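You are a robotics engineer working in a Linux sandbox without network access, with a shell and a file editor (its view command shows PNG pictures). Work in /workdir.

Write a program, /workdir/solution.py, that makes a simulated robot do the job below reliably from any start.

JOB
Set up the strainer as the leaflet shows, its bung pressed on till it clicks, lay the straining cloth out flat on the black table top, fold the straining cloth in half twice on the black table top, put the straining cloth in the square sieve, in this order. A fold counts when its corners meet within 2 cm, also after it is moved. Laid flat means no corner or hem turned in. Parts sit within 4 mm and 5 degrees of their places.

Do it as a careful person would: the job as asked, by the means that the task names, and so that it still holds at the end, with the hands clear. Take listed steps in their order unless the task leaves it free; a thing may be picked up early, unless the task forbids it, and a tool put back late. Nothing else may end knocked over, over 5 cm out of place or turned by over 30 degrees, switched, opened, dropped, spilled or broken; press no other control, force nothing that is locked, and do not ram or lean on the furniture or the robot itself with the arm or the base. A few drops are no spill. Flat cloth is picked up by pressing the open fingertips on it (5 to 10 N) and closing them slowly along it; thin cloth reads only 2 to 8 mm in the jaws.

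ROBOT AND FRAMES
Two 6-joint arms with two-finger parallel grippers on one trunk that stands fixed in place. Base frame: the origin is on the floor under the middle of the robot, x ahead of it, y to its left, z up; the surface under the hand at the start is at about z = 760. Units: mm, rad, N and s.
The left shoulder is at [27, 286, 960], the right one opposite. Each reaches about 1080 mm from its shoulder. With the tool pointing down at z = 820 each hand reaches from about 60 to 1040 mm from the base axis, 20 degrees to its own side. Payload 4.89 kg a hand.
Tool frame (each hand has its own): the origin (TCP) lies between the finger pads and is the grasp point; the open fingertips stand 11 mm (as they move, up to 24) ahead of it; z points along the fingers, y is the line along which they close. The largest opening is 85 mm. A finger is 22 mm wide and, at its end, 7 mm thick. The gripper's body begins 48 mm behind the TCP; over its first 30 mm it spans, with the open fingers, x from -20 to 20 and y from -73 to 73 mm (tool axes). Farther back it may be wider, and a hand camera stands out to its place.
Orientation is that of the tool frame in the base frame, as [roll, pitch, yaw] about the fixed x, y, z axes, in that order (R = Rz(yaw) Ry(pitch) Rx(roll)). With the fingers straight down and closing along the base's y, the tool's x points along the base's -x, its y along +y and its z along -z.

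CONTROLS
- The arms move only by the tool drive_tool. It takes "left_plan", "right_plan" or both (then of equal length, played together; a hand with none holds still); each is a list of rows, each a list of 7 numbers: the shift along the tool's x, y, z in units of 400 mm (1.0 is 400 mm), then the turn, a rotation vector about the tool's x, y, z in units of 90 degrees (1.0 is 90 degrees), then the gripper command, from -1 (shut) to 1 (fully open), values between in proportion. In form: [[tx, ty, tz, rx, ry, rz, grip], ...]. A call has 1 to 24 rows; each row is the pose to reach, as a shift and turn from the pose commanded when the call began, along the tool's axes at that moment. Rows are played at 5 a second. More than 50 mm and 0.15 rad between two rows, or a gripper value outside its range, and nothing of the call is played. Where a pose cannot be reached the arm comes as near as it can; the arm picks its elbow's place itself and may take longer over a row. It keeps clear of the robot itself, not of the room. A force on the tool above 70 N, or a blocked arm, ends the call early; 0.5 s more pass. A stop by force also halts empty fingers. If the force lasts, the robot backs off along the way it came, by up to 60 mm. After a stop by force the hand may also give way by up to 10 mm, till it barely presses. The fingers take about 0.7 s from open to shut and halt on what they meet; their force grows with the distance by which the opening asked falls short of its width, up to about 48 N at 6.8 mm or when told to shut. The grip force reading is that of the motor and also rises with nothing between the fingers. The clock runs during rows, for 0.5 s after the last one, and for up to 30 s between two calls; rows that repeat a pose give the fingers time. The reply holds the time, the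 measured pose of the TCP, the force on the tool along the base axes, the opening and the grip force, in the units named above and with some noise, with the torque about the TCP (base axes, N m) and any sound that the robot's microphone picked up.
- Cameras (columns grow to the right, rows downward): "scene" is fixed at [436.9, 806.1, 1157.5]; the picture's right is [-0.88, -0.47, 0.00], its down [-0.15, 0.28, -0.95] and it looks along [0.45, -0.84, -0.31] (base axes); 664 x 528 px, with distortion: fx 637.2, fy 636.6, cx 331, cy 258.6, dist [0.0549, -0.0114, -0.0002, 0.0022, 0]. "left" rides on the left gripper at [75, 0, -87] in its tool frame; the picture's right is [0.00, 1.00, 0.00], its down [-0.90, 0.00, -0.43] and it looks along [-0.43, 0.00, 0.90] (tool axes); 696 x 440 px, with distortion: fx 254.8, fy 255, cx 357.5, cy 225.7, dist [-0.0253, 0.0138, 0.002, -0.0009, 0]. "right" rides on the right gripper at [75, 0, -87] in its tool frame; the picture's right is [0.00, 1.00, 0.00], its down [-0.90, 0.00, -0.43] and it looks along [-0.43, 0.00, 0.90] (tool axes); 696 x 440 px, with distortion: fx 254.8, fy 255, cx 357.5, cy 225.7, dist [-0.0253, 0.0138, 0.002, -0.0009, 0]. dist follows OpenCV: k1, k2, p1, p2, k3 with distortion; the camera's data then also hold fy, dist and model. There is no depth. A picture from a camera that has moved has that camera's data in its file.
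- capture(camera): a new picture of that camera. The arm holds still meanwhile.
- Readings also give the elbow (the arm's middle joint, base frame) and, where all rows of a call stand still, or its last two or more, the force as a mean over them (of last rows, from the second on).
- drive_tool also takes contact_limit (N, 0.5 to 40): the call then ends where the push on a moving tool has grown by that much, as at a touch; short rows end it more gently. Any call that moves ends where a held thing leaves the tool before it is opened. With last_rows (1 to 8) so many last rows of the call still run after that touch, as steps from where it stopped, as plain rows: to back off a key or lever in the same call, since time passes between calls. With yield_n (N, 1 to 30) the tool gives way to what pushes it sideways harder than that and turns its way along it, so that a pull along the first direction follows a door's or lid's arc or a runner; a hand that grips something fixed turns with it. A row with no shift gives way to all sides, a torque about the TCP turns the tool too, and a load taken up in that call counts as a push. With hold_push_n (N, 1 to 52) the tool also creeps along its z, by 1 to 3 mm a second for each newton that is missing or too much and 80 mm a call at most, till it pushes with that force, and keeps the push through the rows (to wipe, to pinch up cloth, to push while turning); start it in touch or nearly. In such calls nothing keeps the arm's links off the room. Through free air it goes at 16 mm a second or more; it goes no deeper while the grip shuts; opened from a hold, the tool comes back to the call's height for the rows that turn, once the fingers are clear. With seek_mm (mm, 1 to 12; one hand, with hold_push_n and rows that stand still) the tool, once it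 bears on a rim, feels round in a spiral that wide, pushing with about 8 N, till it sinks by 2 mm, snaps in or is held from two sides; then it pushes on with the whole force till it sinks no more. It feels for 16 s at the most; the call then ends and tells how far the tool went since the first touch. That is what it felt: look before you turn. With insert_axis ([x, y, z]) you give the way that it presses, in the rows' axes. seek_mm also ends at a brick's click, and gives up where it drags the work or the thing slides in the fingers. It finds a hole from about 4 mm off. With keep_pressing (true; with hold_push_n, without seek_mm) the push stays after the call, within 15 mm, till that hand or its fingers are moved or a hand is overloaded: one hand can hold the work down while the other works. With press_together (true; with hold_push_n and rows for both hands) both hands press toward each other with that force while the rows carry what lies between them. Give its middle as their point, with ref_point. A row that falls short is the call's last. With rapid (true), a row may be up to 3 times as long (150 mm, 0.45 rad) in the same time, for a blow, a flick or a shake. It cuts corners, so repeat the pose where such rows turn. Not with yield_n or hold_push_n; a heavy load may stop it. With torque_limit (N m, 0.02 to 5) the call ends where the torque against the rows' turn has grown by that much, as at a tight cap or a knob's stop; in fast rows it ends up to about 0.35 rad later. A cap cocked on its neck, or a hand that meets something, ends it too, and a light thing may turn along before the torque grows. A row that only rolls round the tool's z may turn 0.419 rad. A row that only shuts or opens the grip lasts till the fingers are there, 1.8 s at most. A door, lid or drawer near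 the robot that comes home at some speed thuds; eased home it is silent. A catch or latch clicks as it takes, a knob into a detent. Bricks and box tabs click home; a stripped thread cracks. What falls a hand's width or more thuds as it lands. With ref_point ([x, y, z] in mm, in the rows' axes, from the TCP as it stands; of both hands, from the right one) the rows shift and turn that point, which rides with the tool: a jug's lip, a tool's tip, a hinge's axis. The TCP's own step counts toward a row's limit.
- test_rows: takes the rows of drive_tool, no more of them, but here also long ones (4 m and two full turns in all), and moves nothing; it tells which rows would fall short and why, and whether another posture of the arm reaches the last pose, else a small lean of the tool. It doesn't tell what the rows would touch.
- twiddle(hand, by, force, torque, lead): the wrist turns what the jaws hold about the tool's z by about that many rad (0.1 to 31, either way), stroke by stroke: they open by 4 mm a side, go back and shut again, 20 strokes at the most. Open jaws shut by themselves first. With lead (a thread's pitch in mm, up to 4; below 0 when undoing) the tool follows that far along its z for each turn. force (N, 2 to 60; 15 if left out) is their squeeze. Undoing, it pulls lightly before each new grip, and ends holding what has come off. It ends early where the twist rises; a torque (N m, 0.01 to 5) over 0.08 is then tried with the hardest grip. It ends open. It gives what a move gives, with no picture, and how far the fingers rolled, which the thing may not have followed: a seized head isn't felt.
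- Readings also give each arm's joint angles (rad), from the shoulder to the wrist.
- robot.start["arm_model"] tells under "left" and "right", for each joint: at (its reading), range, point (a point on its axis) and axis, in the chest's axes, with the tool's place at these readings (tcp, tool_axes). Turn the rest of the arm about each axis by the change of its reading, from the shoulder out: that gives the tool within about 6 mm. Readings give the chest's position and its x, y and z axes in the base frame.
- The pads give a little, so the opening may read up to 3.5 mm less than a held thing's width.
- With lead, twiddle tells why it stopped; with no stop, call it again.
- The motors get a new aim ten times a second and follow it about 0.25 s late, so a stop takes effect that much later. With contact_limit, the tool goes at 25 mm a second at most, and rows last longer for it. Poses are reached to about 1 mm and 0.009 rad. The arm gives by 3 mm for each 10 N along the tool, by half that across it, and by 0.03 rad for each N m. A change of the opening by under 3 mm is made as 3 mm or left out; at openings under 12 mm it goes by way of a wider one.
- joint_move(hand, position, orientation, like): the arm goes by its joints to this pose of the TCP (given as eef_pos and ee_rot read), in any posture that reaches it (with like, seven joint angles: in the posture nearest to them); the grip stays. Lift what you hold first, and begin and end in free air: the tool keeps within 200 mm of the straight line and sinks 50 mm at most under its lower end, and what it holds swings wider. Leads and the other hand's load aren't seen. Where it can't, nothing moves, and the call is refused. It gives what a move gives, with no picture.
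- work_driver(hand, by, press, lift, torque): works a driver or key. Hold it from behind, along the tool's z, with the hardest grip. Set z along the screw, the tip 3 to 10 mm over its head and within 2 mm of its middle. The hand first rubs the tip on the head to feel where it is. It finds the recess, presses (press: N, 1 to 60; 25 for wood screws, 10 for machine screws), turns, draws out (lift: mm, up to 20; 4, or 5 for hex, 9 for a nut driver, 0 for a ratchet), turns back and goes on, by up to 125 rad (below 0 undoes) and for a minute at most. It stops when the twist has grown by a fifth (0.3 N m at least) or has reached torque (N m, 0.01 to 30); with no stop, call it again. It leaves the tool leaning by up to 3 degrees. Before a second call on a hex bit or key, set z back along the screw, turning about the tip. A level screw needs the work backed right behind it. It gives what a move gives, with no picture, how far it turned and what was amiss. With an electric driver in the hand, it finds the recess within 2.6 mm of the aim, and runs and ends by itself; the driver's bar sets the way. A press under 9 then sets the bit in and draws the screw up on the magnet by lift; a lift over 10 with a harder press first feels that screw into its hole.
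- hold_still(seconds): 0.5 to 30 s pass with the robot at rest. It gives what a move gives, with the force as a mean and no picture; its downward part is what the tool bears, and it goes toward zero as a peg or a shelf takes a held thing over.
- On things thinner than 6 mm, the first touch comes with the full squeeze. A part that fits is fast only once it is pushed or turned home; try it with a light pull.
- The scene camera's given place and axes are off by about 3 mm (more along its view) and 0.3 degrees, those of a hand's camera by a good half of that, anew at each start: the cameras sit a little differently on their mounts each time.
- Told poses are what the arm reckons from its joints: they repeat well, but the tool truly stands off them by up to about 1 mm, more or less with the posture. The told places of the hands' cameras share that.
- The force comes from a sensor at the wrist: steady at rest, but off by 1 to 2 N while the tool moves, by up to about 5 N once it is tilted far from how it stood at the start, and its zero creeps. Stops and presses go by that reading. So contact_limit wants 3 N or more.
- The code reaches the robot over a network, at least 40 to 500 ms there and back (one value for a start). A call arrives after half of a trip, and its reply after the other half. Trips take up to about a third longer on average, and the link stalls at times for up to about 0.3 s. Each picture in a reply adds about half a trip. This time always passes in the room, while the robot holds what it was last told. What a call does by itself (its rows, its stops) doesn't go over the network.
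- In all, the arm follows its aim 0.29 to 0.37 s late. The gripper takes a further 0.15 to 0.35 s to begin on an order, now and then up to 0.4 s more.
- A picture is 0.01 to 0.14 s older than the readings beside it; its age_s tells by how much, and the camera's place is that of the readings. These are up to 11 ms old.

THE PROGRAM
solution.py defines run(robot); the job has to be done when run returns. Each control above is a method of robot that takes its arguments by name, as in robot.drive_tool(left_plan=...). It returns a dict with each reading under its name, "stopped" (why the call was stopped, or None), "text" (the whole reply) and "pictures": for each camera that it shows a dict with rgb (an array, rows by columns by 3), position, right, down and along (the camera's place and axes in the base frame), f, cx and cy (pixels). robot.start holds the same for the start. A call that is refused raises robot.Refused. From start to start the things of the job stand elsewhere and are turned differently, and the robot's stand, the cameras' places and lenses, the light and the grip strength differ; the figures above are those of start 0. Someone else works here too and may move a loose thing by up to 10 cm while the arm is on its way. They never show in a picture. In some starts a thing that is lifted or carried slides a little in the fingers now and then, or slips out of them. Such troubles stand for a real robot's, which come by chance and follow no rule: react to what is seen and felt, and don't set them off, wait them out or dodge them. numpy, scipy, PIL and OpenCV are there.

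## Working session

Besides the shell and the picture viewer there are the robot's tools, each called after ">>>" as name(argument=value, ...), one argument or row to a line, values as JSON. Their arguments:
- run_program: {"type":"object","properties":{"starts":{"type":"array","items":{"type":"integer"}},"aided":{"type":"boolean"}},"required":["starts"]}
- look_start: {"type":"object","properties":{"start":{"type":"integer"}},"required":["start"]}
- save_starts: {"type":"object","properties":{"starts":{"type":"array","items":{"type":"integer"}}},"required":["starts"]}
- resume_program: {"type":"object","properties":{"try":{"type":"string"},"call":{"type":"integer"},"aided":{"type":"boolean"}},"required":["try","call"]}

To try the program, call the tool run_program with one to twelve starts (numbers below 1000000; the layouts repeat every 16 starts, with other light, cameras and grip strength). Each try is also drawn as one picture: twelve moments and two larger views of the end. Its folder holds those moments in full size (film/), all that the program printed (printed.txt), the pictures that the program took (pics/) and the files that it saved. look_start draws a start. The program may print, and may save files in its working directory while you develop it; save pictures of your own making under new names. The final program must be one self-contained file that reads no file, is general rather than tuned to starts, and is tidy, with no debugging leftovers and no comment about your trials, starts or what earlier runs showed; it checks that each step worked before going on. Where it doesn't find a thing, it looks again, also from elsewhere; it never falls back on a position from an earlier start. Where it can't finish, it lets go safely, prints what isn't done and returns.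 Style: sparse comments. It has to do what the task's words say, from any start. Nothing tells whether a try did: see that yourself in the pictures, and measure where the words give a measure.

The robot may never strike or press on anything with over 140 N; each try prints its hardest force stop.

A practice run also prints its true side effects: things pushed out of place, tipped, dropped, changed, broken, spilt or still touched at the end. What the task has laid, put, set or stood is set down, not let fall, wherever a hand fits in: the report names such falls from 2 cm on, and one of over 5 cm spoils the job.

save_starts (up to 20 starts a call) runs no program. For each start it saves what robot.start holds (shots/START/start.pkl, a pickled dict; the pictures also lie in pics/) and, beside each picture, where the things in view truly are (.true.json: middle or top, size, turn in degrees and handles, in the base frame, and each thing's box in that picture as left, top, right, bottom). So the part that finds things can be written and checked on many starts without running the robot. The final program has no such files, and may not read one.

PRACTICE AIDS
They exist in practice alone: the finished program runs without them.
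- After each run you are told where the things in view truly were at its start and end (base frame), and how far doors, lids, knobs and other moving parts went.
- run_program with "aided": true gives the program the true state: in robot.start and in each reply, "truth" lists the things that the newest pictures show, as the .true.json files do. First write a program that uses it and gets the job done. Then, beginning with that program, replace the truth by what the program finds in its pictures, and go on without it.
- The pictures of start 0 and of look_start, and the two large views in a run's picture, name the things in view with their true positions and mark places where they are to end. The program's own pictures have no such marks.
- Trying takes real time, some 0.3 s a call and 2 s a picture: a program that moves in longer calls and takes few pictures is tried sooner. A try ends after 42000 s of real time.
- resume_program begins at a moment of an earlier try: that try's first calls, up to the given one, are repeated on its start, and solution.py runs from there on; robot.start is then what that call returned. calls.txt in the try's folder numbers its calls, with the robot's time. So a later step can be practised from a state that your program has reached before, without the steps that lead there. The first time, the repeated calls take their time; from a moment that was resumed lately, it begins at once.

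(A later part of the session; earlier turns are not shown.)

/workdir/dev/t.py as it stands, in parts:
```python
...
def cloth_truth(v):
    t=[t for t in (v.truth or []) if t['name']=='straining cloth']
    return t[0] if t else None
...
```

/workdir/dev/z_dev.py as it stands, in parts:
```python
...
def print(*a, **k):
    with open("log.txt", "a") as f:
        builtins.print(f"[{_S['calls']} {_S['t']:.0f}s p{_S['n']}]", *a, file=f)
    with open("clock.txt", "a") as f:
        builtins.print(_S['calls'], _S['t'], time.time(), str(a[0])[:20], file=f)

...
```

```bash
cd /workdir && dev/lg2 096 97 98 105 106 108 109 | cut -c1-230
```

```text
== 97

190 p57 666,79 748,36^ 768,136 573,140 o0.28 a0.28 |bulge st0 l577,143 r741,125 w1.7/1.7 sp200 away@622,109 e7
215 p63 340,260 371,79 646,-9 631,233 o0.73 a0.74 |pair st0 r386,30 l626,11 w0.0/2.0 !the fingers didn't get hold of the cloth
231 p65 336,264 362,78 643,-16 637,245 o0.77 a0.78 |pair st0 r378,34 l622,11 w0.0/2.0 !the fingers didn't get hold of the cloth
247 p67 322,261 343,77 619,-31 626,262 o0.8 a0.81 |pair st0 r608,11 l611,229 w2.4/2.0 sp189 away@622,109 e0
271 p73 321,245 359,66 640,-39 606,243 o0.83 a0.85 |pair st1 r368,17 l617,-23 w2.0/2.0 sp225 away@622,109 e0
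296 p79 422,-110 586,-33^ 635,267 337,185 o0.83 a0.85 S231/302/312/316 b8 s9 |pair st2 l359,169 r426,-81 w2.0/2.0 sp221 tow@377,109 e0
319 p85 357,-50 657,-34 659,277 350,262 o0.97 a0.99 S305/303/311/315 b5 s9 |smooth
334 p87 357,-49 670,-40 659,276 344,264 o1.0 a1.01 S316/318/317/316 b5 s4 |fold 1 r512,-21 l503,252 w2.0/2.4 sp276 tow@524,109x1.0/2.0/0.7
352 p90 665,-52 664,-53 666,264 667,263 o0.53 a0.52 S158/321/161/319 b4 s3 B5/166 |fold 2 l531,108 r645,107 w3.7/4.1 sp110 tow@444,61
383 p99 565,-39 553,-39 541,-52 563,-41 o0.26 GAP27 a0.26 B18/8 |hem st0 l451,112 r576,96 w2.4/2.0 sp122 away@622,109 e0
407 p105 474,97 461,117 490,52 498,38 o0.28 a0.29 |pair st1 r645,76 l537,219 w0.0/1.7 !the fingers didn't get hold of the cloth
423 p107 465,101 457,121 488,51 487,38 o0.29 a0.29 |pair st1 r514,55 l613,161 w1.7/2.0 sp133 away@622,109 e0
457 p119 397,213 452,208 612,-4 469,162 o0.36 a0.36 |pair st0 l421,206 r604,26 w1.7/1.7 sp390 tow@377,109 e7
481 p125 376,280 440,126 379,-103 423,116 o0.36 a0.35 |bulge st1 l384,283 r378,70 w2.0/2.0 sp234 tow@377,109 e0
504 p131 369,223 432,64 482,-127 424,44 o0.33 a0.33 |bulge st2 l381,213 r468,32 w2.4/2.7 sp225 away@622,109 e0
527 p137 634,261 593,30 418,-110 551,5 o0.33 a0.33 |bulge st3 r598,-34 l630,213 w3.7/2.4 sp266 away@622,109 e7
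551 p143 618,273 591,44 435,-97 565,20 o0.32 a0.32 |bulge st4 r455,-72 w2.0
569 p145 699,241 554,109 356,7 592,87 o0.36 a0.35 |bulge st5 l688,213 r536,51 w2.0/2.0 sp284 away@622,109 e0
593 p151 612,270 575,39 457,-128 571,18 o0.35 a0.34 |bulge st6 l592,-51 r481,-114 w2.0/0.0 !the fingers didn't get hold of the cloth
610 p153 623,261 578,32 459,-134 575,17 o0.35 a0.35 |bulge st6 r479,-117 l607,-51 w2.0/1.7 sp153 away@622,109 e7
635 p159 350,293 348,56 638,16 593,196 o0.7 a0.73 |pair st0 r369,66 l610,36 w1.7/2.4 sp222 away@622,109 e0
660 p165 328,-47 637,-46 644,257 344,253 o0.96 a0.99 S312/310/300/308 b6 s7 |smooth !Stopped: no success with the cloth. Not done: spread the cloth, fold it twice and put it i
== 98

206 p60 639,-157 704,-183 796,-110 562,-32 o0.35 a0.36 |hem st0 r576,-40 l694,-20 w1.5/2.1 sp121 tow@366,-75x1.0/4.0/0.0 e7
230 p66 504,-212 577,-45 496,45 364,-149 o0.41 a0.41 |pair st0 r509,-184 l479,17 w1.1/2.1 sp393 away@576,-35x1.0/19.0/0.0 e0
254 p72 666,-221 397,-91 483,181 395,-100 o0.46 a0.46 |pair st1 l419,-111 r635,-208 w1.5/1.5 sp234 tow@284,-86 e0
278 p78 286,-236 577,-223 593,85 295,47 o0.91 a0.93 cut S285/303/315/293 b12 s13 |pair st0 r316,-215 l552,-206 w2.5/2.1 sp207 away@672,-115x1.0/1.0/0.0 e0
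303 p84 667,-270 711,24 403,89 368,-226 o0.94 a0.96 cut S294/298/317/317 b5 s7 |smooth
318 p86 672,-277 713,29 404,86 361,-225 o0.97 a1.00 cut S317/311/318/316 b5 s8 |fold 1 r518,-230 l556,37 w1.5/2.1 sp274 tow@369,-3x1.0/17.0/0.7
336 p89 553,-105^ 451,189 445,198 553,-97 o0.51 a0.51 S151/325/158/320 b12 s12 B4/169 |fold 2 r378,-0 l480,38 w3.6/2.5 sp102 tow@378,-8
363 p97 496,84 489,66 534,59 500,71 o0.27 GAP47 a0.27 B32/5 |pair st0 l370,46 r489,-60 w0.0/2.5 !the fingers didn't get hold of the cloth
382 p99 502,76 497,62 538,46 505,66 o0.26 GAP48 a0.26 |pair st0 r510,27 l378,56 w0.0/2.1 !the fingers didn't get hold of the cloth
399 p101 501,69 503,54 541,32 505,61^ o0.26 GAP55 a0.26 |pair st0 r510,11 l378,42 w1.5/2.5 sp138 away@565,-86 e7
424 p107 612,-128 458,10 613,-165 608,-123 o0.27 a0.27 |pair st1 r605,-140 l469,8 w2.1/1.5 sp229 away@553,-101x1.0/8.0/0.0 e7
450 p113 567,-209 548,56 528,-227 557,-204 o0.24 a0.24 |hem st2 r459,-176 l496,-57 w1.5/2.9 sp120 tow@284,-86 e7
473 p119 393,-160 317,43 376,-100 419,-142^ o0.26 a0.26 |pair st3 #1 l317,26 r393,-72 w1.5/1.5 sp139 away@565,-86 e0
496 p125 552,-234 478,-23 298,9 257,-147 o0.62 a0.64 cut |hem st0 r536,-210 l297,-138 w2.1/2.1 sp255 tow@366,-75x1.0/4.0/0.0 e7
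520 p131 333,-213 578,-174 643,53 378,76 o0.82 a0.84 cut |pair st0 r361,-206 l592,-188 w2.1/2.1 sp249 away@672,-115x0.85/1.0/0.0 e0
545 p137 648,-277 671,-16 469,116 360,-173 o0.91 a0.93 cut S310/276/284/310 b5 s16 |smooth
560 p139 645,-282 685,-9 475,112 354,-172 o0.92 a0.95 cut S315/290/288/312 b5 s17 |smooth
575 p141 657,-270 699,-5 489,110 367,-165 o0.89 a0.91 cut S313/286/289/306 b8 s17 |pair st0 r395,-161 l639,-247 w2.1/1.5 sp250 away@558,-75x1.0/15.0/0.0 e0
600 p147 550,82 245,28 308,-271 599,-221 o0.95 a0.96 cut S305/309/294/311 b5 s15 |smooth
615 p149 551,84 243,30 304,-274 604,-222 o0.98 a0.98 cut S313/314/295/315 b6 s14 |pair st0 r588,-197 l538,57 w2.1/1.5 sp237 away@570,-90x1.0/12.0/0.0 e0
638 p155 568,57 259,12 318,-293 610,-245 o0.96 a0.98 cut S301/313/312/314 b6 s10 |smooth
653 p157 567,61 256,14 315,-295 615,-244 o0.98 a1.00 cut S309/316/314/317 b6 s11 |smooth !Stopped: no success with the cloth. Not done: spread the cloth, fold it twice and put it i
== 105

215 p61 660,-47 764,-8^ 735,29 525,-21 o0.28 a0.28 |pair st0 r554,-18 l722,-45 w2.0/3.2 sp310 away@577,31 e7
242 p67 425,58 517,229 494,115^ 576,-116 o0.37 a0.39 |pair st0 l522,204 r456,56 w0.0/1.7 !the fingers didn't get hold of the cloth
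259 p69 419,62 513,228 491,115^ 558,-110 o0.36 a0.37 |pair st0 l520,198 r454,61 w1.2/2.0 sp336 tow@377,31 e7
283 p75 350,-144^ 511,104 400,74^ 434,15 o0.36 a0.36 |bulge st1 r452,-74 l497,104 w1.7/2.3 sp219 away@577,31 e7
307 p81 502,-179^ 306,49 472,116^ 516,22 o0.68 a0.70 |pair st0 l332,40 r498,-155 w0.9/1.7 !the fingers didn't get hold of the cloth
323 p83 487,-192 295,50 466,117 516,22 o0.69 a0.72 |pair st0 r560,142 l329,56 w2.3/1.7 sp252 away@577,31 e7
349 p89 302,81 592,185 557,-10 433,-35 o0.68 a0.70 |pair st1 l570,169 r331,78 w2.0/2.0 sp221 tow@377,31 e7
374 p95 343,-113 355,190 634,193 645,-112^ o0.93 a0.96 S311/313/284/305 b5 s12 |smooth
389 p97 338,-121 346,189 643,197 645,-113^ o0.96 a0.99 S318/319/302/312 b4 s10 |smooth
404 p99 340,-123 342,188 648,197 647,-113^ o0.98 a1.01 S319/320/312/312 b4 s6 |fold 1 r500,-99 l496,173 w2.0/2.0 sp276 tow@437,61
422 p102 578,-101 577,214 578,217 570,-91^ o0.49 a0.52 S162/322/158/319 b5 s4 B167/7 |fold 2 r447,58 l560,59 w3.2/2.9 sp112 tow@444,61
450 p110 570,153 569,145 561,150 562,144^ o0.25 GAP22 a0.25 S148/159/161/151 b4 s12 B9/2 |transfer l426,58 w2.0 w2.3 w2.0 !the fingers didn't get hold of all layers
475 p112 618,158 616,150 609,155 610,150^ o0.24 GAP22 a0.23 B3/4 |hem st0 r612,24 l599,151 w2.3/1.2 sp129 away@577,31 e7
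499 p118 456,7^ 319,-111 295,109 596,92^ o0.6 a0.61 |pair st0 r579,85 l321,98 w1.7/1.7 sp236 away@577,31 e7
525 p124 295,-137 289,168 586,195 589,-103 o0.96 a0.98 S306/293/307/309 b5 s12 |smooth
540 p126 286,-128 260,174 563,202 589,-99 o0.96 a0.98 S312/302/313/311 b6 s8 |smooth
555 p128 287,-138 277,168 583,184 595,-127 o0.97 a1.00 S316/313/314/312 b6 s5 |fold 1 r445,-110 l431,159 w1.7/2.0 sp274 tow@437,61
573 p131 578,-97 574,217 579,216 575,-95 o0.5 a0.52 S162/317/161/317 b4 s4 B6/164 |fold 2 l446,61 r562,62 w2.3/2.9 sp112 tow@444,61
604 p140 566,-28 571,-26 568,-32 558,-28 o0.26 GAP13 a0.26 S164/161/159/155 b6 s6 B7/8 |transfer l418,69 w2.0 w1.7 w0.0 !the fingers didn't get hold of all layers
629 p142 590,-39 595,-37 591,-41 583,-38 o0.25 GAP12 a0.25 S162/160/160/154 b6 s8 B6/6 |transfer l448,60 w0.0 !the fingers didn't get hold of all layers
646 p144 598,-40 603,-37 599,-41 590,-39 o0.25 GAP13 a0.25 S163/160/159/154 b7 s12 B6/5 |transfer l458,77 w1.7 w0.0 !the fingers didn't get hold of all layers
667 p146 604,-50 609,-48 604,-51 597,-49 o0.26 GAP12 a0.25 S163/160/160/152 b8 s7 B5/7 |transfer l474,70 w2.3 w0.3 !the fingers didn't get hold of all layers !Stopped: no success with the cloth. Not done: spread the cloth, fold it
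== 106

185 p54 634,30 719,2 773,80 589,144 o0.27 a0.27 cut |hem st0 #1 l613,126 r640,-7 w0.0/2.7 !the fingers didn't get hold of the cloth
202 p56 629,29 725,13 775,112 593,148 o0.28 a0.28 cut |pair st0 l622,129 r681,-2 w2.0/2.4 sp165 tow@362,25 e0
225 p62 494,-67 395,-79^ 432,22 351,130 o0.26 a0.25 |hem st1 r465,-59 l405,84 w1.5/1.5 sp308 away@577,25 e7
250 p68 593,-148 348,21 604,86^ 435,91 o0.51 a0.52 |pair st0 l560,181 r373,35 w2.0/2.0 sp247 tow@362,25 e0
276 p76 577,-34 348,-126 434,115^ 470,231 o0.59 a0.59 cut |pair st0 r367,-103 l548,-31 w1.5/1.5 sp223 away@577,25 e0
300 p82 599,183 585,-121 288,-127 288,184 o0.96 a0.99 S307/304/313/312 b8 s8 |smooth
315 p84 600,187 594,-127 283,-129 284,187 o1.0 a1.01 S314/316/317/317 b4 s5 |fold 1 r441,-107 l441,166 w1.5/2.0 sp275 tow@437,22
333 p87 579,182 576,-131 577,-137 576,179 o0.5 a0.52 S158/320/161/318 b4 s4 B6/164 |fold 2 l444,21 r557,22 w2.4/2.7 sp113 tow@444,61
364 p96 554,-44 559,-32 569,-32 574,-27 o0.28 GAP26 a0.27 S161/171/159/152 b10 s10 B14/14 |hem st0 l447,114 r575,101 w1.5/2.0 sp128 away@577,25 e7
393 p104 428,-24 421,171 369,130 464,-53 o0.39 a0.39 cut |pair st0 l396,122 r558,-29 w0.0/2.7 !the fingers didn't get hold of the cloth
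409 p106 431,-40 413,170 379,117 452,-56 o0.37 a0.38 |pair st0 r547,-18 l461,183 w1.5/1.5 sp255 away@577,25 e0
432 p112 528,-179 451,112 419,122 466,-176 o0.5 a0.51 S145/313/172/309 b8 s11 |pair st0 r589,-134 l575,128 w2.0/1.2 sp244 away@577,25 !the cloth isn't in the fingers
459 p115 391,-124 488,34 505,34 470,-85 o0.32 a0.32 |pair st0 r329,-129 l519,10 w2.4/2.4 sp221 away@577,25 e7
485 p121 500,-115 483,178^ 439,159^ 506,-66 o0.4 a0.41 |hem st1 r512,-87 l497,32 w1.5/4.4 sp129 tow@362,25 e0
507 p127 360,-63 387,165 365,108 443,79 o0.32 a0.32 |pair st2 r445,-36 l478,138 w1.5/2.0 sp188 away@577,25 e0
530 p133 473,-119^ 453,168^ 415,196 424,-107 o0.5 a0.51 |pair st3 l412,170 r422,-76 w1.5/2.0 sp218 tow@362,25 e0
552 p139 658,-116 618,180 355,182 356,-129 o0.92 a0.93 S309/311/277/308 b7 s11 |smooth
567 p141 664,-118 631,189 325,175 353,-136 o0.98 a0.99 S315/317/315/313 b9 s8 |smooth
582 p143 663,-118 633,191 324,175 354,-136 o0.97 a0.99 S313/317/314/315 b6 s6 |fold 1 r507,-107 l481,164 w1.5/2.0 sp278 tow@437,25
600 p146 578,-136 578,175 576,186 578,-130 o0.5 a0.52 S157/327/158/317 b6 s4 B4/171 |pair st0 r564,-113 l564,160 w1.5/1.5 sp244 away@577,25 e7
624 p152 566,-145 595,157 288,169 300,-140 o0.93 a0.95 S286/301/312/312 b7 s8 |smooth
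639 p154 608,-146 597,160 288,165 297,-142 o0.97 a0.98 S315/312/312/310 b7 s9 |fold 1 r452,-123 l444,144 w1.5/2.0 sp272 tow@437,25 !Stopped: no success with the cloth. Not done: spread the cloth, fold it twice and put it i
== 108

283 p83 692,30 756,-39 773,38^ 611,144 o0.23 a0.24 |hem st0 l639,131 r705,24 w2.2/0.0 !the fingers didn't get hold of the cloth
300 p85 686,32 770,-45 771,55^ 623,157 o0.25 a0.25 |hem st0 l677,158 r773,25 w2.2/2.5 sp200 away@673,100 e7
325 p91 499,4 592,-73 658,45 591,217 o0.37 a0.39 |pair st0 l649,196 r524,12 w2.2/1.4 sp244 tow@377,100 e0
348 p97 355,-56 562,18 460,290 419,218 o0.47 a0.47 |pair st0 r381,-44 l534,25 w1.4/1.4 sp232 away@673,100 e7
374 p103 708,-65 692,238 391,230 413,-80 o0.93 a0.94 S293/298/307/310 b4 s16 |smooth
389 p105 725,-66 699,244 389,230 408,-84 o0.98 a1.00 S318/316/312/313 b5 s6 |fold 1 r566,-57 l545,213 w1.4/2.2 sp275 tow@476,100x1.0/1.0/0.7
407 p108 619,-56 617,257 617,262 618,-55 o0.51 a0.52 S161/323/160/319 b4 s3 B6/166 |fold 2 l484,100 r598,100 w4.0/2.5 sp115 tow@444,61
438 p117 553,-37 569,-23 591,-13 587,-6 o0.28 GAP46 a0.28 B20/19 |pair st0 l567,120 r433,11 w3.2/2.9 sp150 tow@377,100 e0
461 p123 376,18 475,105 495,115 420,92 o0.22 a0.21 |hem st1 r466,111 l366,188 w0.0/1.1 !the fingers didn't get hold of the cloth
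478 p125 381,9 482,104 500,116 425,91 o0.24 a0.23 cut |hem st1 r471,111 l370,187 w0.0/1.4 !the fingers didn't get hold of the cloth
495 p127 379,7 485,100 499,113 426,89 o0.24 a0.23 |pair st1 r388,28 l459,111 w2.2/2.5 sp104 away@673,100 e7
519 p133 546,-17 691,163 646,179 447,71 o0.38 a0.38 |hem st0 r476,59 l589,120 w1.4/0.7 !the fingers didn't get hold of the cloth
536 p135 549,-17 685,183 628,193 445,72 o0.38 a0.38 |pair st0 r473,49 l670,32 w1.4/2.5 sp257 away@673,100 e0
561 p141 638,110 548,276 457,63 677,-48 o0.54 a0.56 |pair st0 l559,276 r479,78 w2.2/2.2 sp188 tow@377,100 e0
583 p147 647,252 364,207 357,-39 628,-54 o0.82 a0.85 |pair st0 r621,236 l385,223 w1.1/1.4 sp239 away@673,100 e0
607 p153 688,-50 679,251 437,307 380,-1 o0.91 a0.94 S310/296/276/313 b4 s12 |smooth
622 p155 690,-42 699,260 440,305 381,0 o0.91 a0.94 S312/307/280/312 b4 s12 |smooth
637 p157 692,-48 709,262 436,308 382,0 o0.94 a0.97 S315/314/295/314 b3 s6 |smooth
652 p159 694,-51 709,261 435,308 384,0 o0.95 a0.97 S314/316/294/314 b3 s8 |pair st0 r411,8 l671,-33 w1.4/1.1 sp253 away@673,100 e7
678 p165 684,272 372,252 385,-57 694,-41 o0.98 a1.00 S313/315/312/313 b4 s5 |fold 1 r540,-29 l528,241 w2.2/2.2 sp277 tow@476,100x1.0/1.0/0.7
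696 p168 619,262 618,259 615,-57 614,-54 o0.5 a0.52 S153/323/160/318 b6 s5 B5/168 |fold 2 l486,101 r597,102 w4.0/2.9 sp105 tow@444,61
727 p177 570,-32 569,-27 602,3 571,-19 o0.28 GAP48 a0.28 B19/27 |pair st0 l562,125 r434,8 w2.5/2.2 sp166 tow@377,100 e7 !Stopped: no success with the cloth. Not done: spread the cloth, fold it twice and put it i
== 109

182 p54 626,-18 708,-55 724,2^ 543,118 o0.26 a0.27 |hem st0 l568,104 r621,-18 w1.8/2.1 sp147 tow@371,40 e7
205 p60 344,-63 526,-101 527,48 381,137 o0.37 a0.37 |pair st0 r495,46 l402,117 !stopped in row 13 (left hand): the force on the tool passed its limit at 70 N (the reading
222 p62 344,-63 526,-101 537,53 373,148 o0.42 a0.42 |pair st0 r502,49 l397,127 w2.1/2.1 sp221 away@625,37 e0
247 p68 334,193 345,-111 641,-119 642,191 o0.98 a1.00 S307/317/310/313 b9 s8 |smooth
262 p70 331,193 343,-113 648,-121 645,191 o0.98 a1.01 S314/317/316/316 b8 s8 |smooth
277 p72 332,192 343,-111 649,-123 645,190 o0.98 a1.01 S317/317/317/315 b10 s9 |sweep r364,-88 l561,109
286 p74 332,192 335,-119 649,-123 645,190 o0.98 a1.01 S317/317/316/316 b4 s3 |fold 1 r490,-101 l488,172 w2.1/2.1 sp275 tow@437,61
304 p77 579,221 580,-96 580,-95 579,217 o0.52 a0.52 S163/320/160/317 b3 s3 B6/164 |fold 2 l445,62 r560,63 w3.5/3.5 sp112 tow@444,61
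335 p86 570,-31 562,-31 557,-34 567,-30^ o0.26 GAP16 a0.26 S157/162/159/152 b5 s4 B9/4 |transfer l415,67 w2.4 w3.5 !in sieve [122. 159. 160. 159.] 0.9428751761279446 0.0 (array([3.92, 5.59, 4.36, 2.34]), 10 B4/2 l728,384 w5.2
379 p93 520,223 498,205^ 502,154 514,224^ o0.2 a0.19 |hem st0 l388,277 r442,160 w2.8/1.8 sp136 tow@371,40 e7
403 p99 483,-20^ 516,-35^ 462,-90 468,-20^ o0.25 a0.24 |pair st0 r438,-44 l467,107 w2.8/2.4 sp245 away@625,37 e0
426 p105 485,155 406,-30 629,-133 554,107 o0.53 a0.54 |pair st0 l489,184 r422,-9 w2.1/1.8 sp172 tow@371,40 e7
449 p111 366,203 345,-89 651,-62 544,84 o0.76 a0.78 |pair st0 r368,-74 l624,-47 w2.1/1.8 sp236 away@625,37 e0
474 p117 339,-132 645,-127 647,178 336,182 o0.98 a0.99 S311/310/310/312 b4 s7 |fold 1 r491,-105 l490,162 w2.1/2.1 sp270 tow@437,61
492 p120 576,-98 579,-96 580,216 576,217 o0.51 a0.51 S160/315/157/316 b4 s5 B164/6 |fold 2 r444,61 l556,62 w2.4/3.5 sp110 tow@444,61
520 p128 576,149 568,151 561,153 596,115 o0.28 GAP52 a0.28 B24/18 |pair st0 #1 l447,8 r579,1 w2.8/2.1 sp126 tow@371,40 e0
543 p134 526,-8 527,0 545,28 491,-38 o0.27 a0.27 |hem st1 l485,123 r359,98 w3.1/0.0 !the fingers didn't get hold of the cloth
560 p136 511,-22 516,-3 537,18 471,-46 o0.28 a0.28 |pair st1 l386,116 r486,-5 w6.6/2.4 sp145 tow@371,40 e0
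583 p142 366,82 411,-49 505,81 322,87 o0.26 a0.26 |bulge st2 l379,161 r375,12 w2.4/2.1 sp202 tow@371,40 e7
607 p148 428,-25 396,-117 467,113 419,99 o0.35 a0.34 |pair st0 l381,136 r384,-94 w3.1/2.1 sp224 tow@371,40 e0
630 p154 370,68 388,-107 547,143 413,146 o0.36 a0.36 |pair st1 r405,-83 l521,126 w1.8/2.1 sp219 away@625,37 e0
653 p160 325,-89 625,-116 653,182 359,216 o0.93 a0.95 S308/309/300/310 b7 s9 |smooth !Stopped: no success with the cloth. Not done: spread the cloth, fold it twice and put it i
```

View /workdir/tmp/a.png

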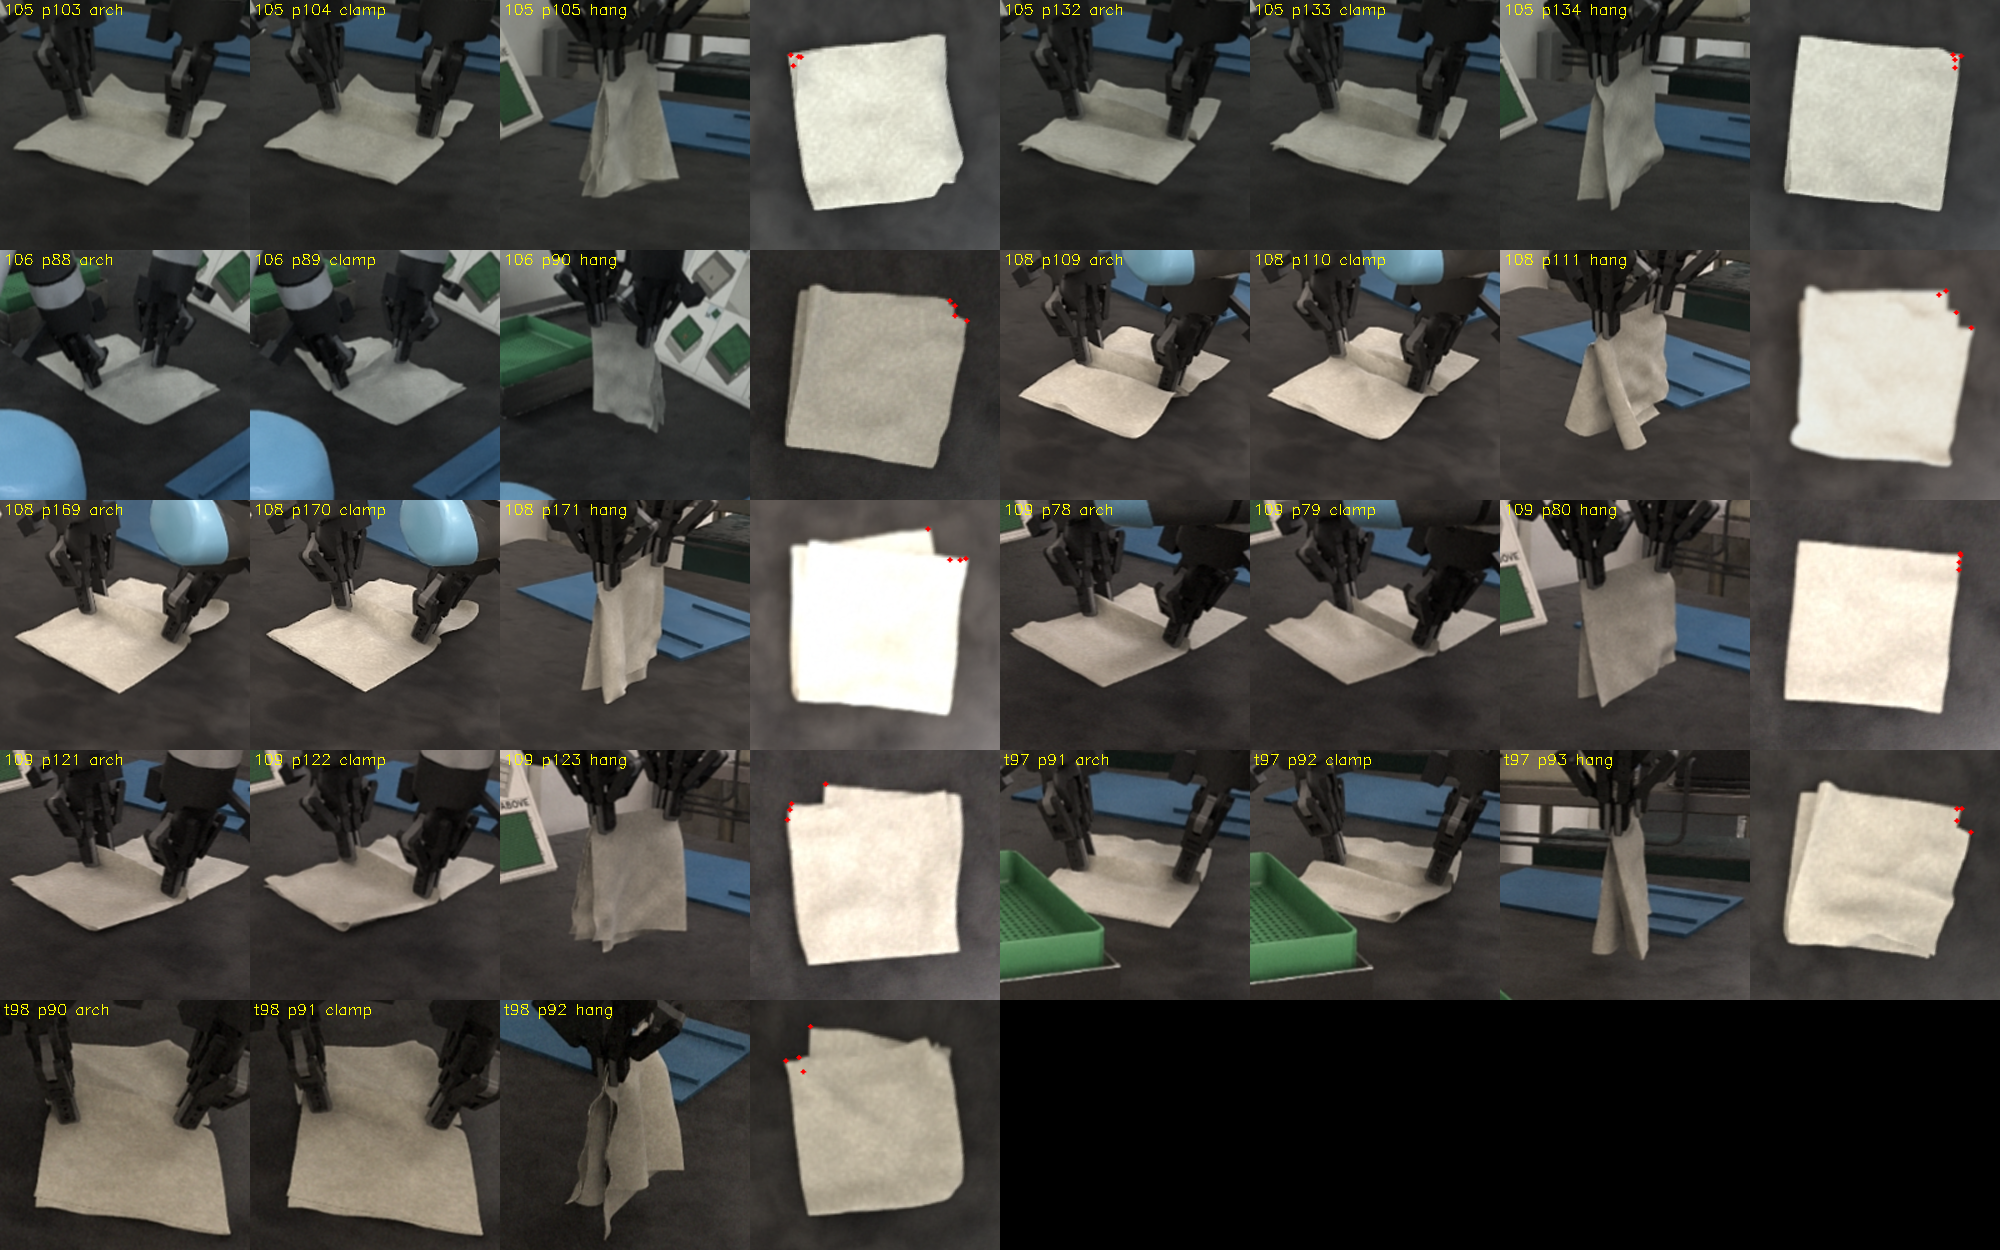

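```bash
cd /workdir && ls runs | head -70 | tr '\n' ' '; for d in runs/02[0-8]_start17; do echo == $d; ls $d | tr '\n' ' '; cut -c1-200 $d/log.txt | tail -14; done 2>&1 | head -150
```

```text
002_start0 003_start1 004_start1 005_start1 006_start1 007_start1 008_start16 008_start18 008_start19 008_start21 008_start23 008_start24 008_start26 008_start31 009_start0 009_start1 010_start0 010_start1 011_start1 011_start17 011_start33 011_start49 011_start65 011_start81 012_start17 013_start17 014_start17 015_start17 016_start17 017_start17 018_start17 019_start17 020_start17 021_start17 022_start17 023_start17 024_start17 025_start17 026_start17 027_start17 028_start17 029_start17 030_start17 031_start0 031_start14 031_start15 031_start2 031_start3 031_start8 032_start0 032_start14 032_start15 032_start2 032_start5 032_start8 033_start10 033_start4 033_start6 033_start7 033_start8 033_start9 034_start17 035_start17 036_start17 037_start1 038_start9 039_start9 040_start9 041_start1 041_start11 == runs/020_start17
calls.txt film.png log.txt meta.pkl printed.txt solution.py Traceback (most recent call last):
  File "solution.py", line 1452, in run
    main(Spy(robot))
    ~~~~^^^^^^^^^^^^
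  File "solution.py", line 1634, in main
    job.fold({"right": (A + u * 15 + w * along, R, 38)}, {"right": (B - u * 31 + w * along, turn(axis * lean) @ R)}, u, apex=0.85, low=10)
    ~~~~~~~~^^^^^^^^^^^^^^^^^^^^^^^^^^^^^^^^^^^^^^^^^^^^^^^^^^^^^^^^^^^^^^^^^^^^^^^^^^^^^^^^^^^^^^^^^^^^^^^^^^^^^^^^^^^^^^^^^^^^^^^^^^^^^^
  File "solution.py", line 1599, in fold
    a.play({h: w[12:] for h, w in ways.items()})
    ~~~~~~^^^^^^^^^^^^^^^^^^^^^^^^^^^^^^^^^^^^^^
  File "solution.py", line 721, in play
    raise Mishap(f"a move was refused: {refusal}")
<run_path>.Mishap: a move was refused: row 1 steps farther than a row can; nothing moved

== runs/021_start17
calls.txt film.png log.txt meta.pkl printed.txt solution.py [8 393s p1]    >> right joints allow a turn about the tool's z of: [2.269, -3.84]
[8 393s p1] == mid
[9 393s p2]    truth [[390, 84, 880], [396, 75, 852], [400, 232, 765], [399, 223, 778]] 888.0 0.28 [ 30 179  15 172]
[10 396s p2]    >> right joints allow a turn about the tool's z of: [2.094, -4.014]
[10 396s p2] end [array([ 0.9,  0.4, -0.4])] [array([ 0.05,  0.49, -1.19])]
[10 396s p2] == laid
[11 396s p3]    truth [[402, 199, 800], [406, 167, 781], [400, 233, 763], [396, 227, 774]] 800.0 0.25 [37 68 13 38]
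[12 398s p3]    >> right joints allow a turn about the tool's z of: [2.094, -4.014]
[13 400s p3]    >> right joints allow a turn about the tool's z of: [2.094, -4.014]
[14 405s p3]    >> right joints allow a turn about the tool's z of: [3.491, -2.443]
[15 407s p3]    >> left joints allow a turn about the tool's z of: [3.316, -2.618]
[15 407s p3] == fold2
[16 407s p4]    truth [[399, 229, 767], [394, 214, 785], [400, 233, 762], [392, 228, 770]] 787.0 0.26 [23 30 12  7]
[16 407s p4] GAPS [[-1, -4, 5], [-6, -19, 23], [-8, -5, 8]]
== runs/022_start17
calls.txt film.png log.txt meta.pkl printed.txt solution.py [8 393s p1]    >> right joints allow a turn about the tool's z of: [2.094, -3.84]
[8 393s p1] == mid
[9 393s p2]    truth [[415, 83, 893], [404, 65, 874], [400, 229, 765], [399, 220, 778]] 895.0 0.28 [ 28 196  15 179]
[10 396s p2]    >> right joints allow a turn about the tool's z of: [1.92, -4.014]
[10 396s p2] end [array([1.1, 0.3, 0.5])] [array([-0.09, -0.13, -0.59])]
[10 396s p2] == laid
[11 396s p3]    truth [[422, 207, 790], [411, 184, 779], [401, 234, 764], [397, 228, 774]] 790.0 0.25 [27 53 12 36]
[12 398s p3]    >> right joints allow a turn about the tool's z of: [1.92, -4.014]
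[13 400s p3]    >> right joints allow a turn about the tool's z of: [1.92, -4.014]
[14 405s p3]    >> right joints allow a turn about the tool's z of: [3.491, -2.443]
[15 408s p3]    >> left joints allow a turn about the tool's z of: [3.316, -2.618]
[15 408s p3] == fold2
[16 408s p4]    truth [[423, 227, 772], [409, 208, 796], [401, 234, 763], [396, 228, 774]] 796.0 0.25 [33 42 13 27]
[16 408s p4] GAPS [[22, -7, 9], [8, -26, 33], [-5, -6, 11]]
== runs/023_start17
calls.txt film.png log.txt meta.pkl printed.txt solution.py [0 0s p0] == start
[1 0s p1]    truth [[399, 229, 767], [394, 214, 785], [400, 233, 762], [392, 228, 770]] 787.0 0.26 [23 30 12  7]
[6 422s p1] pinch right [472.8 196.1 786.9] 2.7 19.1 [-0.1  0.4  7.6]
[8 427s p1] == mid
[9 427s p2]    truth [[414, 144, 969], [393, 124, 966], [406, 192, 813], [409, 149, 961]] 984.0 0.12 [ 29 167 154  10]
[10 433s p2] == laid
[11 433s p3]    truth [[708, -366, 948], [692, -390, 948], [716, -375, 773], [706, -359, 934]] 964.0 0.12 [ 28 177 162  15]
[12 438s p3] == laid
[13 438s p4]    truth [[696, -271, 775], [680, -287, 802], [704, -375, 776], [699, -296, 773]] 809.0 0.22 [35 94 79 25]
[17 447s p4] == fold2
[18 447s p5]    truth [[684, -272, 776], [679, -289, 800], [706, -376, 776], [699, -293, 773]] 801.0 0.24 [29 94 83 25]
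[18 447s p5] GAPS [[-22, 104, 0], [-27, 87, 24], [-7, 83, -3]]
== runs/024_start17
calls.txt film.png log.txt meta.pkl printed.txt solution.py [0 0s p0] == start
[1 0s p1]    truth [[399, 229, 767], [394, 214, 785], [400, 233, 762], [392, 228, 770]] 787.0 0.26 [23 30 12  7]
[6 421s p1] pinch right [470.9 110.7 787.2] 1.7 40.1 [ 0.4 -2.2  7.1]
[8 426s p1] == mid
[9 426s p2]    truth [[379, 214, 843], [380, 237, 854], [389, 184, 806], [397, 197, 801]] 972.0 0.1 [25 72 16 48]
[10 432s p2] == laid
[11 432s p3]    truth [[669, -277, 821], [662, -254, 833], [657, -247, 805], [663, -232, 808]] 952.0 0.12 [26 29 16 47]
[12 437s p3] == laid
[13 437s p4]    truth [[657, -285, 773], [668, -285, 793], [657, -255, 776], [666, -255, 793]] 802.0 0.25 [22 36 19 37]
[17 447s p4] == fold2
[18 447s p5]    truth [[657, -286, 773], [668, -291, 793], [658, -258, 776], [665, -251, 788]] 799.0 0.27 [23 38 15 38]
[18 447s p5] GAPS [[-1, -28, -3], [10, -33, 17], [7, 7, 12]]
== runs/025_start17
calls.txt film.png log.txt meta.pkl printed.txt solution.py [0 0s p0] == start
[1 0s p1]    truth [[399, 229, 767], [394, 214, 785], [400, 233, 762], [392, 228, 770]] 787.0 0.26 [23 30 12  7]
[6 441s p1] pinch right [534.4  90.6 784.7] 3.1 8.7 [-0.6 -1.2  7.5]
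[8 447s p1] == mid
[9 447s p2]    truth [[396, 271, 893], [366, 263, 911], [404, 258, 864], [389, 265, 874]] 1060.0 0.11 [35 60 19 21]
[10 452s p2] == laid
[11 452s p3]    truth [[639, -204, 875], [606, -215, 895], [649, -217, 845], [632, -215, 855]] 1041.0 0.12 [40 65 19 23]
[13 460s p3] == laid
[14 460s p4]    truth [[698, -272, 778], [684, -302, 786], [688, -267, 776], [683, -281, 784]] 817.0 0.2 [34 36 16 18]
[18 470s p4] == fold2
[19 470s p5]    truth [[697, -272, 778], [685, -301, 785], [686, -269, 775], [684, -282, 784]] 811.0 0.22 [32 33 15 17]
[19 470s p5] GAPS [[11, -3, 3], [-1, -32, 10], [-2, -13, 9]]
== runs/026_start17
calls.txt film.png log.txt meta.pkl printed.txt solution.py [0 0s p0] == start
[1 0s p1]    truth [[399, 229, 767], [394, 214, 785], [400, 233, 762], [392, 228, 770]] 787.0 0.26 [23 30 12  7]
[6 422s p1] pinch right [470.5  76.6 786.7] 1.7 49.0 [-0.2  0.   6.4]
[8 428s p1] == mid
[9 428s p2]    truth [[462, 246, 762], [414, 225, 882], [439, 142, 811], [499, 214, 769]] 993.0 0.12 [130 112 102  49]
[10 433s p2] == laid
[11 433s p3]    truth [[720, -127, 774], [695, -247, 861], [740, -225, 798], [716, -134, 771]] 974.0 0.16 [150  80  97   8]
[12 439s p3] == laid
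[13 439s p4]    truth [[746, -162, 773], [688, -318, 791], [737, -252, 775], [741, -158, 780]] 819.0 0.26 [167  83  94   9]
[17 450s p4] == fold2
[18 450s p5]    truth [[746, -162, 773], [685, -312, 789], [734, -249, 775], [741, -158, 780]] 820.0 0.26 [162  81  91   9]
[18 450s p5] GAPS [[12, 87, -2], [-49, -63, 14], [7, 91, 5]]
== runs/027_start17
calls.txt film.png log.txt meta.pkl printed.txt solution.py [12 429s p3]    truth [[401, 255, 766], [394, 247, 782], [405, 257, 761], [395, 255, 767]] 783.0 0.25 [19 25 11  6]
[14 433s p3] sweep from [529.8 175.1 793.5] [ 0.5 -0.1  0. ]
[16 437s p3] == s
[17 437s p4]    truth [[398, 256, 766], [391, 247, 782], [402, 257, 761], [393, 256, 767]] 782.0 0.26 [19 25 10  5]
[18 439s p4] == fold2
[19 439s p5]    truth [[398, 256, 766], [391, 247, 782], [402, 257, 761], [393, 256, 767]] 782.0 0.26 [19 25 10  5]
[23 453s p5] pinch right [534.8  90.1 784.6] 1.7 49.0 [-2.3  0.4  8. ]
[25 459s p5] == mid
[26 459s p6]    truth [[403, 249, 851], [386, 266, 861], [412, 240, 828], [400, 250, 844]] 1042.0 0.11 [26 49 22  7]
[29 473s p6] == laid
[30 473s p7]    truth [[688, -244, 804], [683, -257, 807], [680, -246, 796], [679, -251, 803]] 807.0 0.24 [14 15  8 11]
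[34 483s p7] == fold2
[35 483s p8]    truth [[687, -245, 800], [682, -256, 801], [680, -246, 792], [678, -250, 798]] 801.0 0.25 [12 13  7 10]
[35 483s p8] GAPS [[7, 1, 8], [2, -10, 9], [-2, -4, 6]]
== runs/028_start17
calls.txt film.png log.txt meta.pkl printed.txt solution.py [14 433s p3]    truth [[399, 287, 766], [395, 274, 782], [401, 290, 761], [392, 286, 768]] 786.0 0.25 [21 27 12  7]
[17 439s p3] wipe from [529.8 195.1 786.8] [ 0.3 -0.7  1.3]
[19 443s p3] == s
[20 443s p4]    truth [[390, 292, 765], [386, 280, 780], [394, 294, 761], [384, 291, 765]] 782.0 0.25 [19 24 11  6]
[21 445s p4] == fold2
[22 445s p5]    truth [[390, 292, 765], [386, 280, 780], [394, 294, 761], [384, 291, 765]] 782.0 0.25 [19 24 11  6]
[26 460s p5] pinch right [408.5 270.  786.6] 3.6 48.7 [0.2 0.6 6.4]
[28 466s p5] == mid
[29 466s p6]    truth [[489, 182, 1061], [492, 179, 1064], [495, 179, 1046], [494, 178, 1058]] 1070.0 0.13 [ 5 18 12  7]
[33 481s p6] == laid
[34 481s p7]    truth [[679, -274, 813], [682, -276, 816], [685, -275, 798], [685, -277, 810]] 823.0 0.17 [ 4 18 12  7]
[38 491s p7] == fold2
[39 491s p8]    truth [[676, -263, 798], [676, -269, 800], [682, -266, 785], [682, -266, 797]] 812.0 0.19 [ 6 16 12  6]
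[39 491s p8] GAPS [[-6, 3, 13], [-6, -3, 15], [0, 0, 12]]
```

```bash
cd /workdir && cat dev/m3.py dev/m4.py; dev/py <<'E'
r=Run('096_start105');print(cloth_truth(r[140]))
E
```

```text
def pat(job, h, q, force):
    a = job.arms
    a.travel(h, at(q, TABLE + 24 + 40), down(), 0.0)
    a.move(h, at(q, TABLE + 20), step=5.0, contact_limit=3)
    a.play({h: [(a.pos(h), a.rot(h), 0.0)] * 12}, hold_push_n=force)
    a.move(h, a.pos(h) + UP * 50, step=15.0)

def main(robot):
    _S["cloth"] = True
    job = X(robot); a = job.arms
    K = job.corners("start")
    a.park("left")
    lean, g, job.shut = {1: (0.5, 60, 0.0), 2: (0.85, 38, 0.0), 3: (0.5, 38, 4.0)}[VAR]
    A, B = (K[0] + K[1]) / 2, (K[2] + K[3]) / 2
    u = unit((B - A) * [1, 1, 0]); axis = np.cross(-u, UP); w = np.cross(u, UP)
    A = A + u * min(0, (K[0] - A) @ u, (K[1] - A) @ u)
    along = 72
    R = down(bearing(w))
    job.fold({"right": (A + u * (g / 2 - 4) + w * along, R, g)}, {"right": (B - u * (g - 7) + w * along, turn(axis * lean) @ R)}, u, apex=0.85, low=10)
    a.move("right", [470, 140, TABLE + 180], R, 85.0)
    K = job.corners("fold2", "right")
    pat(job, "right", K[1] + w * 12 - u * 10, 20)
    K = job.corners("s")

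def main(robot):
    _S["cloth"] = True
    job = X(robot); a = job.arms
    K = job.corners("start")
    a.park("left")
    R = down(0)
    for x in (408, 470, 530):
        a.travel("right", [x, 175, TABLE + 24 + 40], R, 0.0)
        if VAR == 1:
            a.move("right", [x, 175, TABLE + 24 + 10], step=10.0, contact_limit=4)
            print("sweep from", a.pos("right"), a.force("right"))
            a.move("right", a.pos("right") + [0, 58, 0], step=6.0)
        else:
            a.move("right", [x, 195, TABLE + 24 + 30], step=10.0)
            a.move("right", [x, 195, TABLE + 24], step=4.0, contact_limit=3)
            p = a.pos("right")
            print("wipe from", a.pos("right"), a.force("right"))
            a.play({"right": [(p + [0, y, 0], R, 0.0) for y in np.arange(0, 31, 3.)]}, hold_push_n=2)
        a.move("right", a.pos("right") + UP * 40, step=20.0)
        K = job.corners("s")
    a.move("right", [470, 140, TABLE + 180], R, 85.0)
    K = job.corners("fold2", "right")
    if VAR == 1:
        o = toward(np.radians(-46)); q = np.array([552., 72, 0]) - o * 24; g = 68; L = 200; half = 112; inset = 24; yaw = np.radians(-36); R = down(bearing(o)); flip = 0
    else:
        o = toward(np.radians(134)); q = K.mean(0) - o * 28; g = 76; L = 200; half = 112; inset = 28; yaw = np.radians(144); R = down(bearing(-o)); flip = np.pi
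    grip = {"right": (q, R, g)}
    job.approach(grip)
    if not job.pinch(grip): raise Mishap("empty")
    p = a.pos("right")
    a.move_all({"right": [(p - o * 30 + UP * 60,), (p - o * L * 0.7 + UP * (L + 60),)]}, 15.0)
    job.corners("mid")
    o = toward(yaw); R = down(yaw - flip)
    c = np.array([766., -334, 772])
    a.move("right", c - o * (half - 20) + UP * (L + 60), R, step=25.0)
    e = c + o * (half - inset)
    a.move_all({"right": [(c - o * (half - 20) + UP * (L + 30),), (e - o * 12 + UP * 55,), (e + UP * 32,)]}, 10.0)
    job.corners("laid")
    a.move("right", a.pos("right") - UP * 15, step=4.0, contact_limit=4)
    p = a.pos("right")
    a.play({"right": [(p + R[:, 0] * 0.3 * (k % 2), R, x) for k, x in enumerate((0, 0, 0, *np.arange(13, 46, 4), 46, 46, 46))]}, hold_push_n=3)
    a.move("right", a.pos("right") + UP * 80, step=15.0)
    K = job.over("fold2", [756, -334], "right", height=260)
    gaps(K, [(0, 2), (1, 2), (3, 2)])
{'name': 'straining cloth', 'centre': [501.0, 53.0, 763.0], 'corners': [[432.0, 140.0, 772.0], [413.0, -9.0, 773.0], [568.0, -32.0, 766.0], [587.0, 126.0, 766.0]], 'top_z': 775.0, 'own_corners': [[566.0, -28.0, 761.0], [571.0, -26.0, 761.0], [568.0, -32.0, 766.0], [558.0, -28.0, 761.0]], 'lies_open': 0.26}
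```

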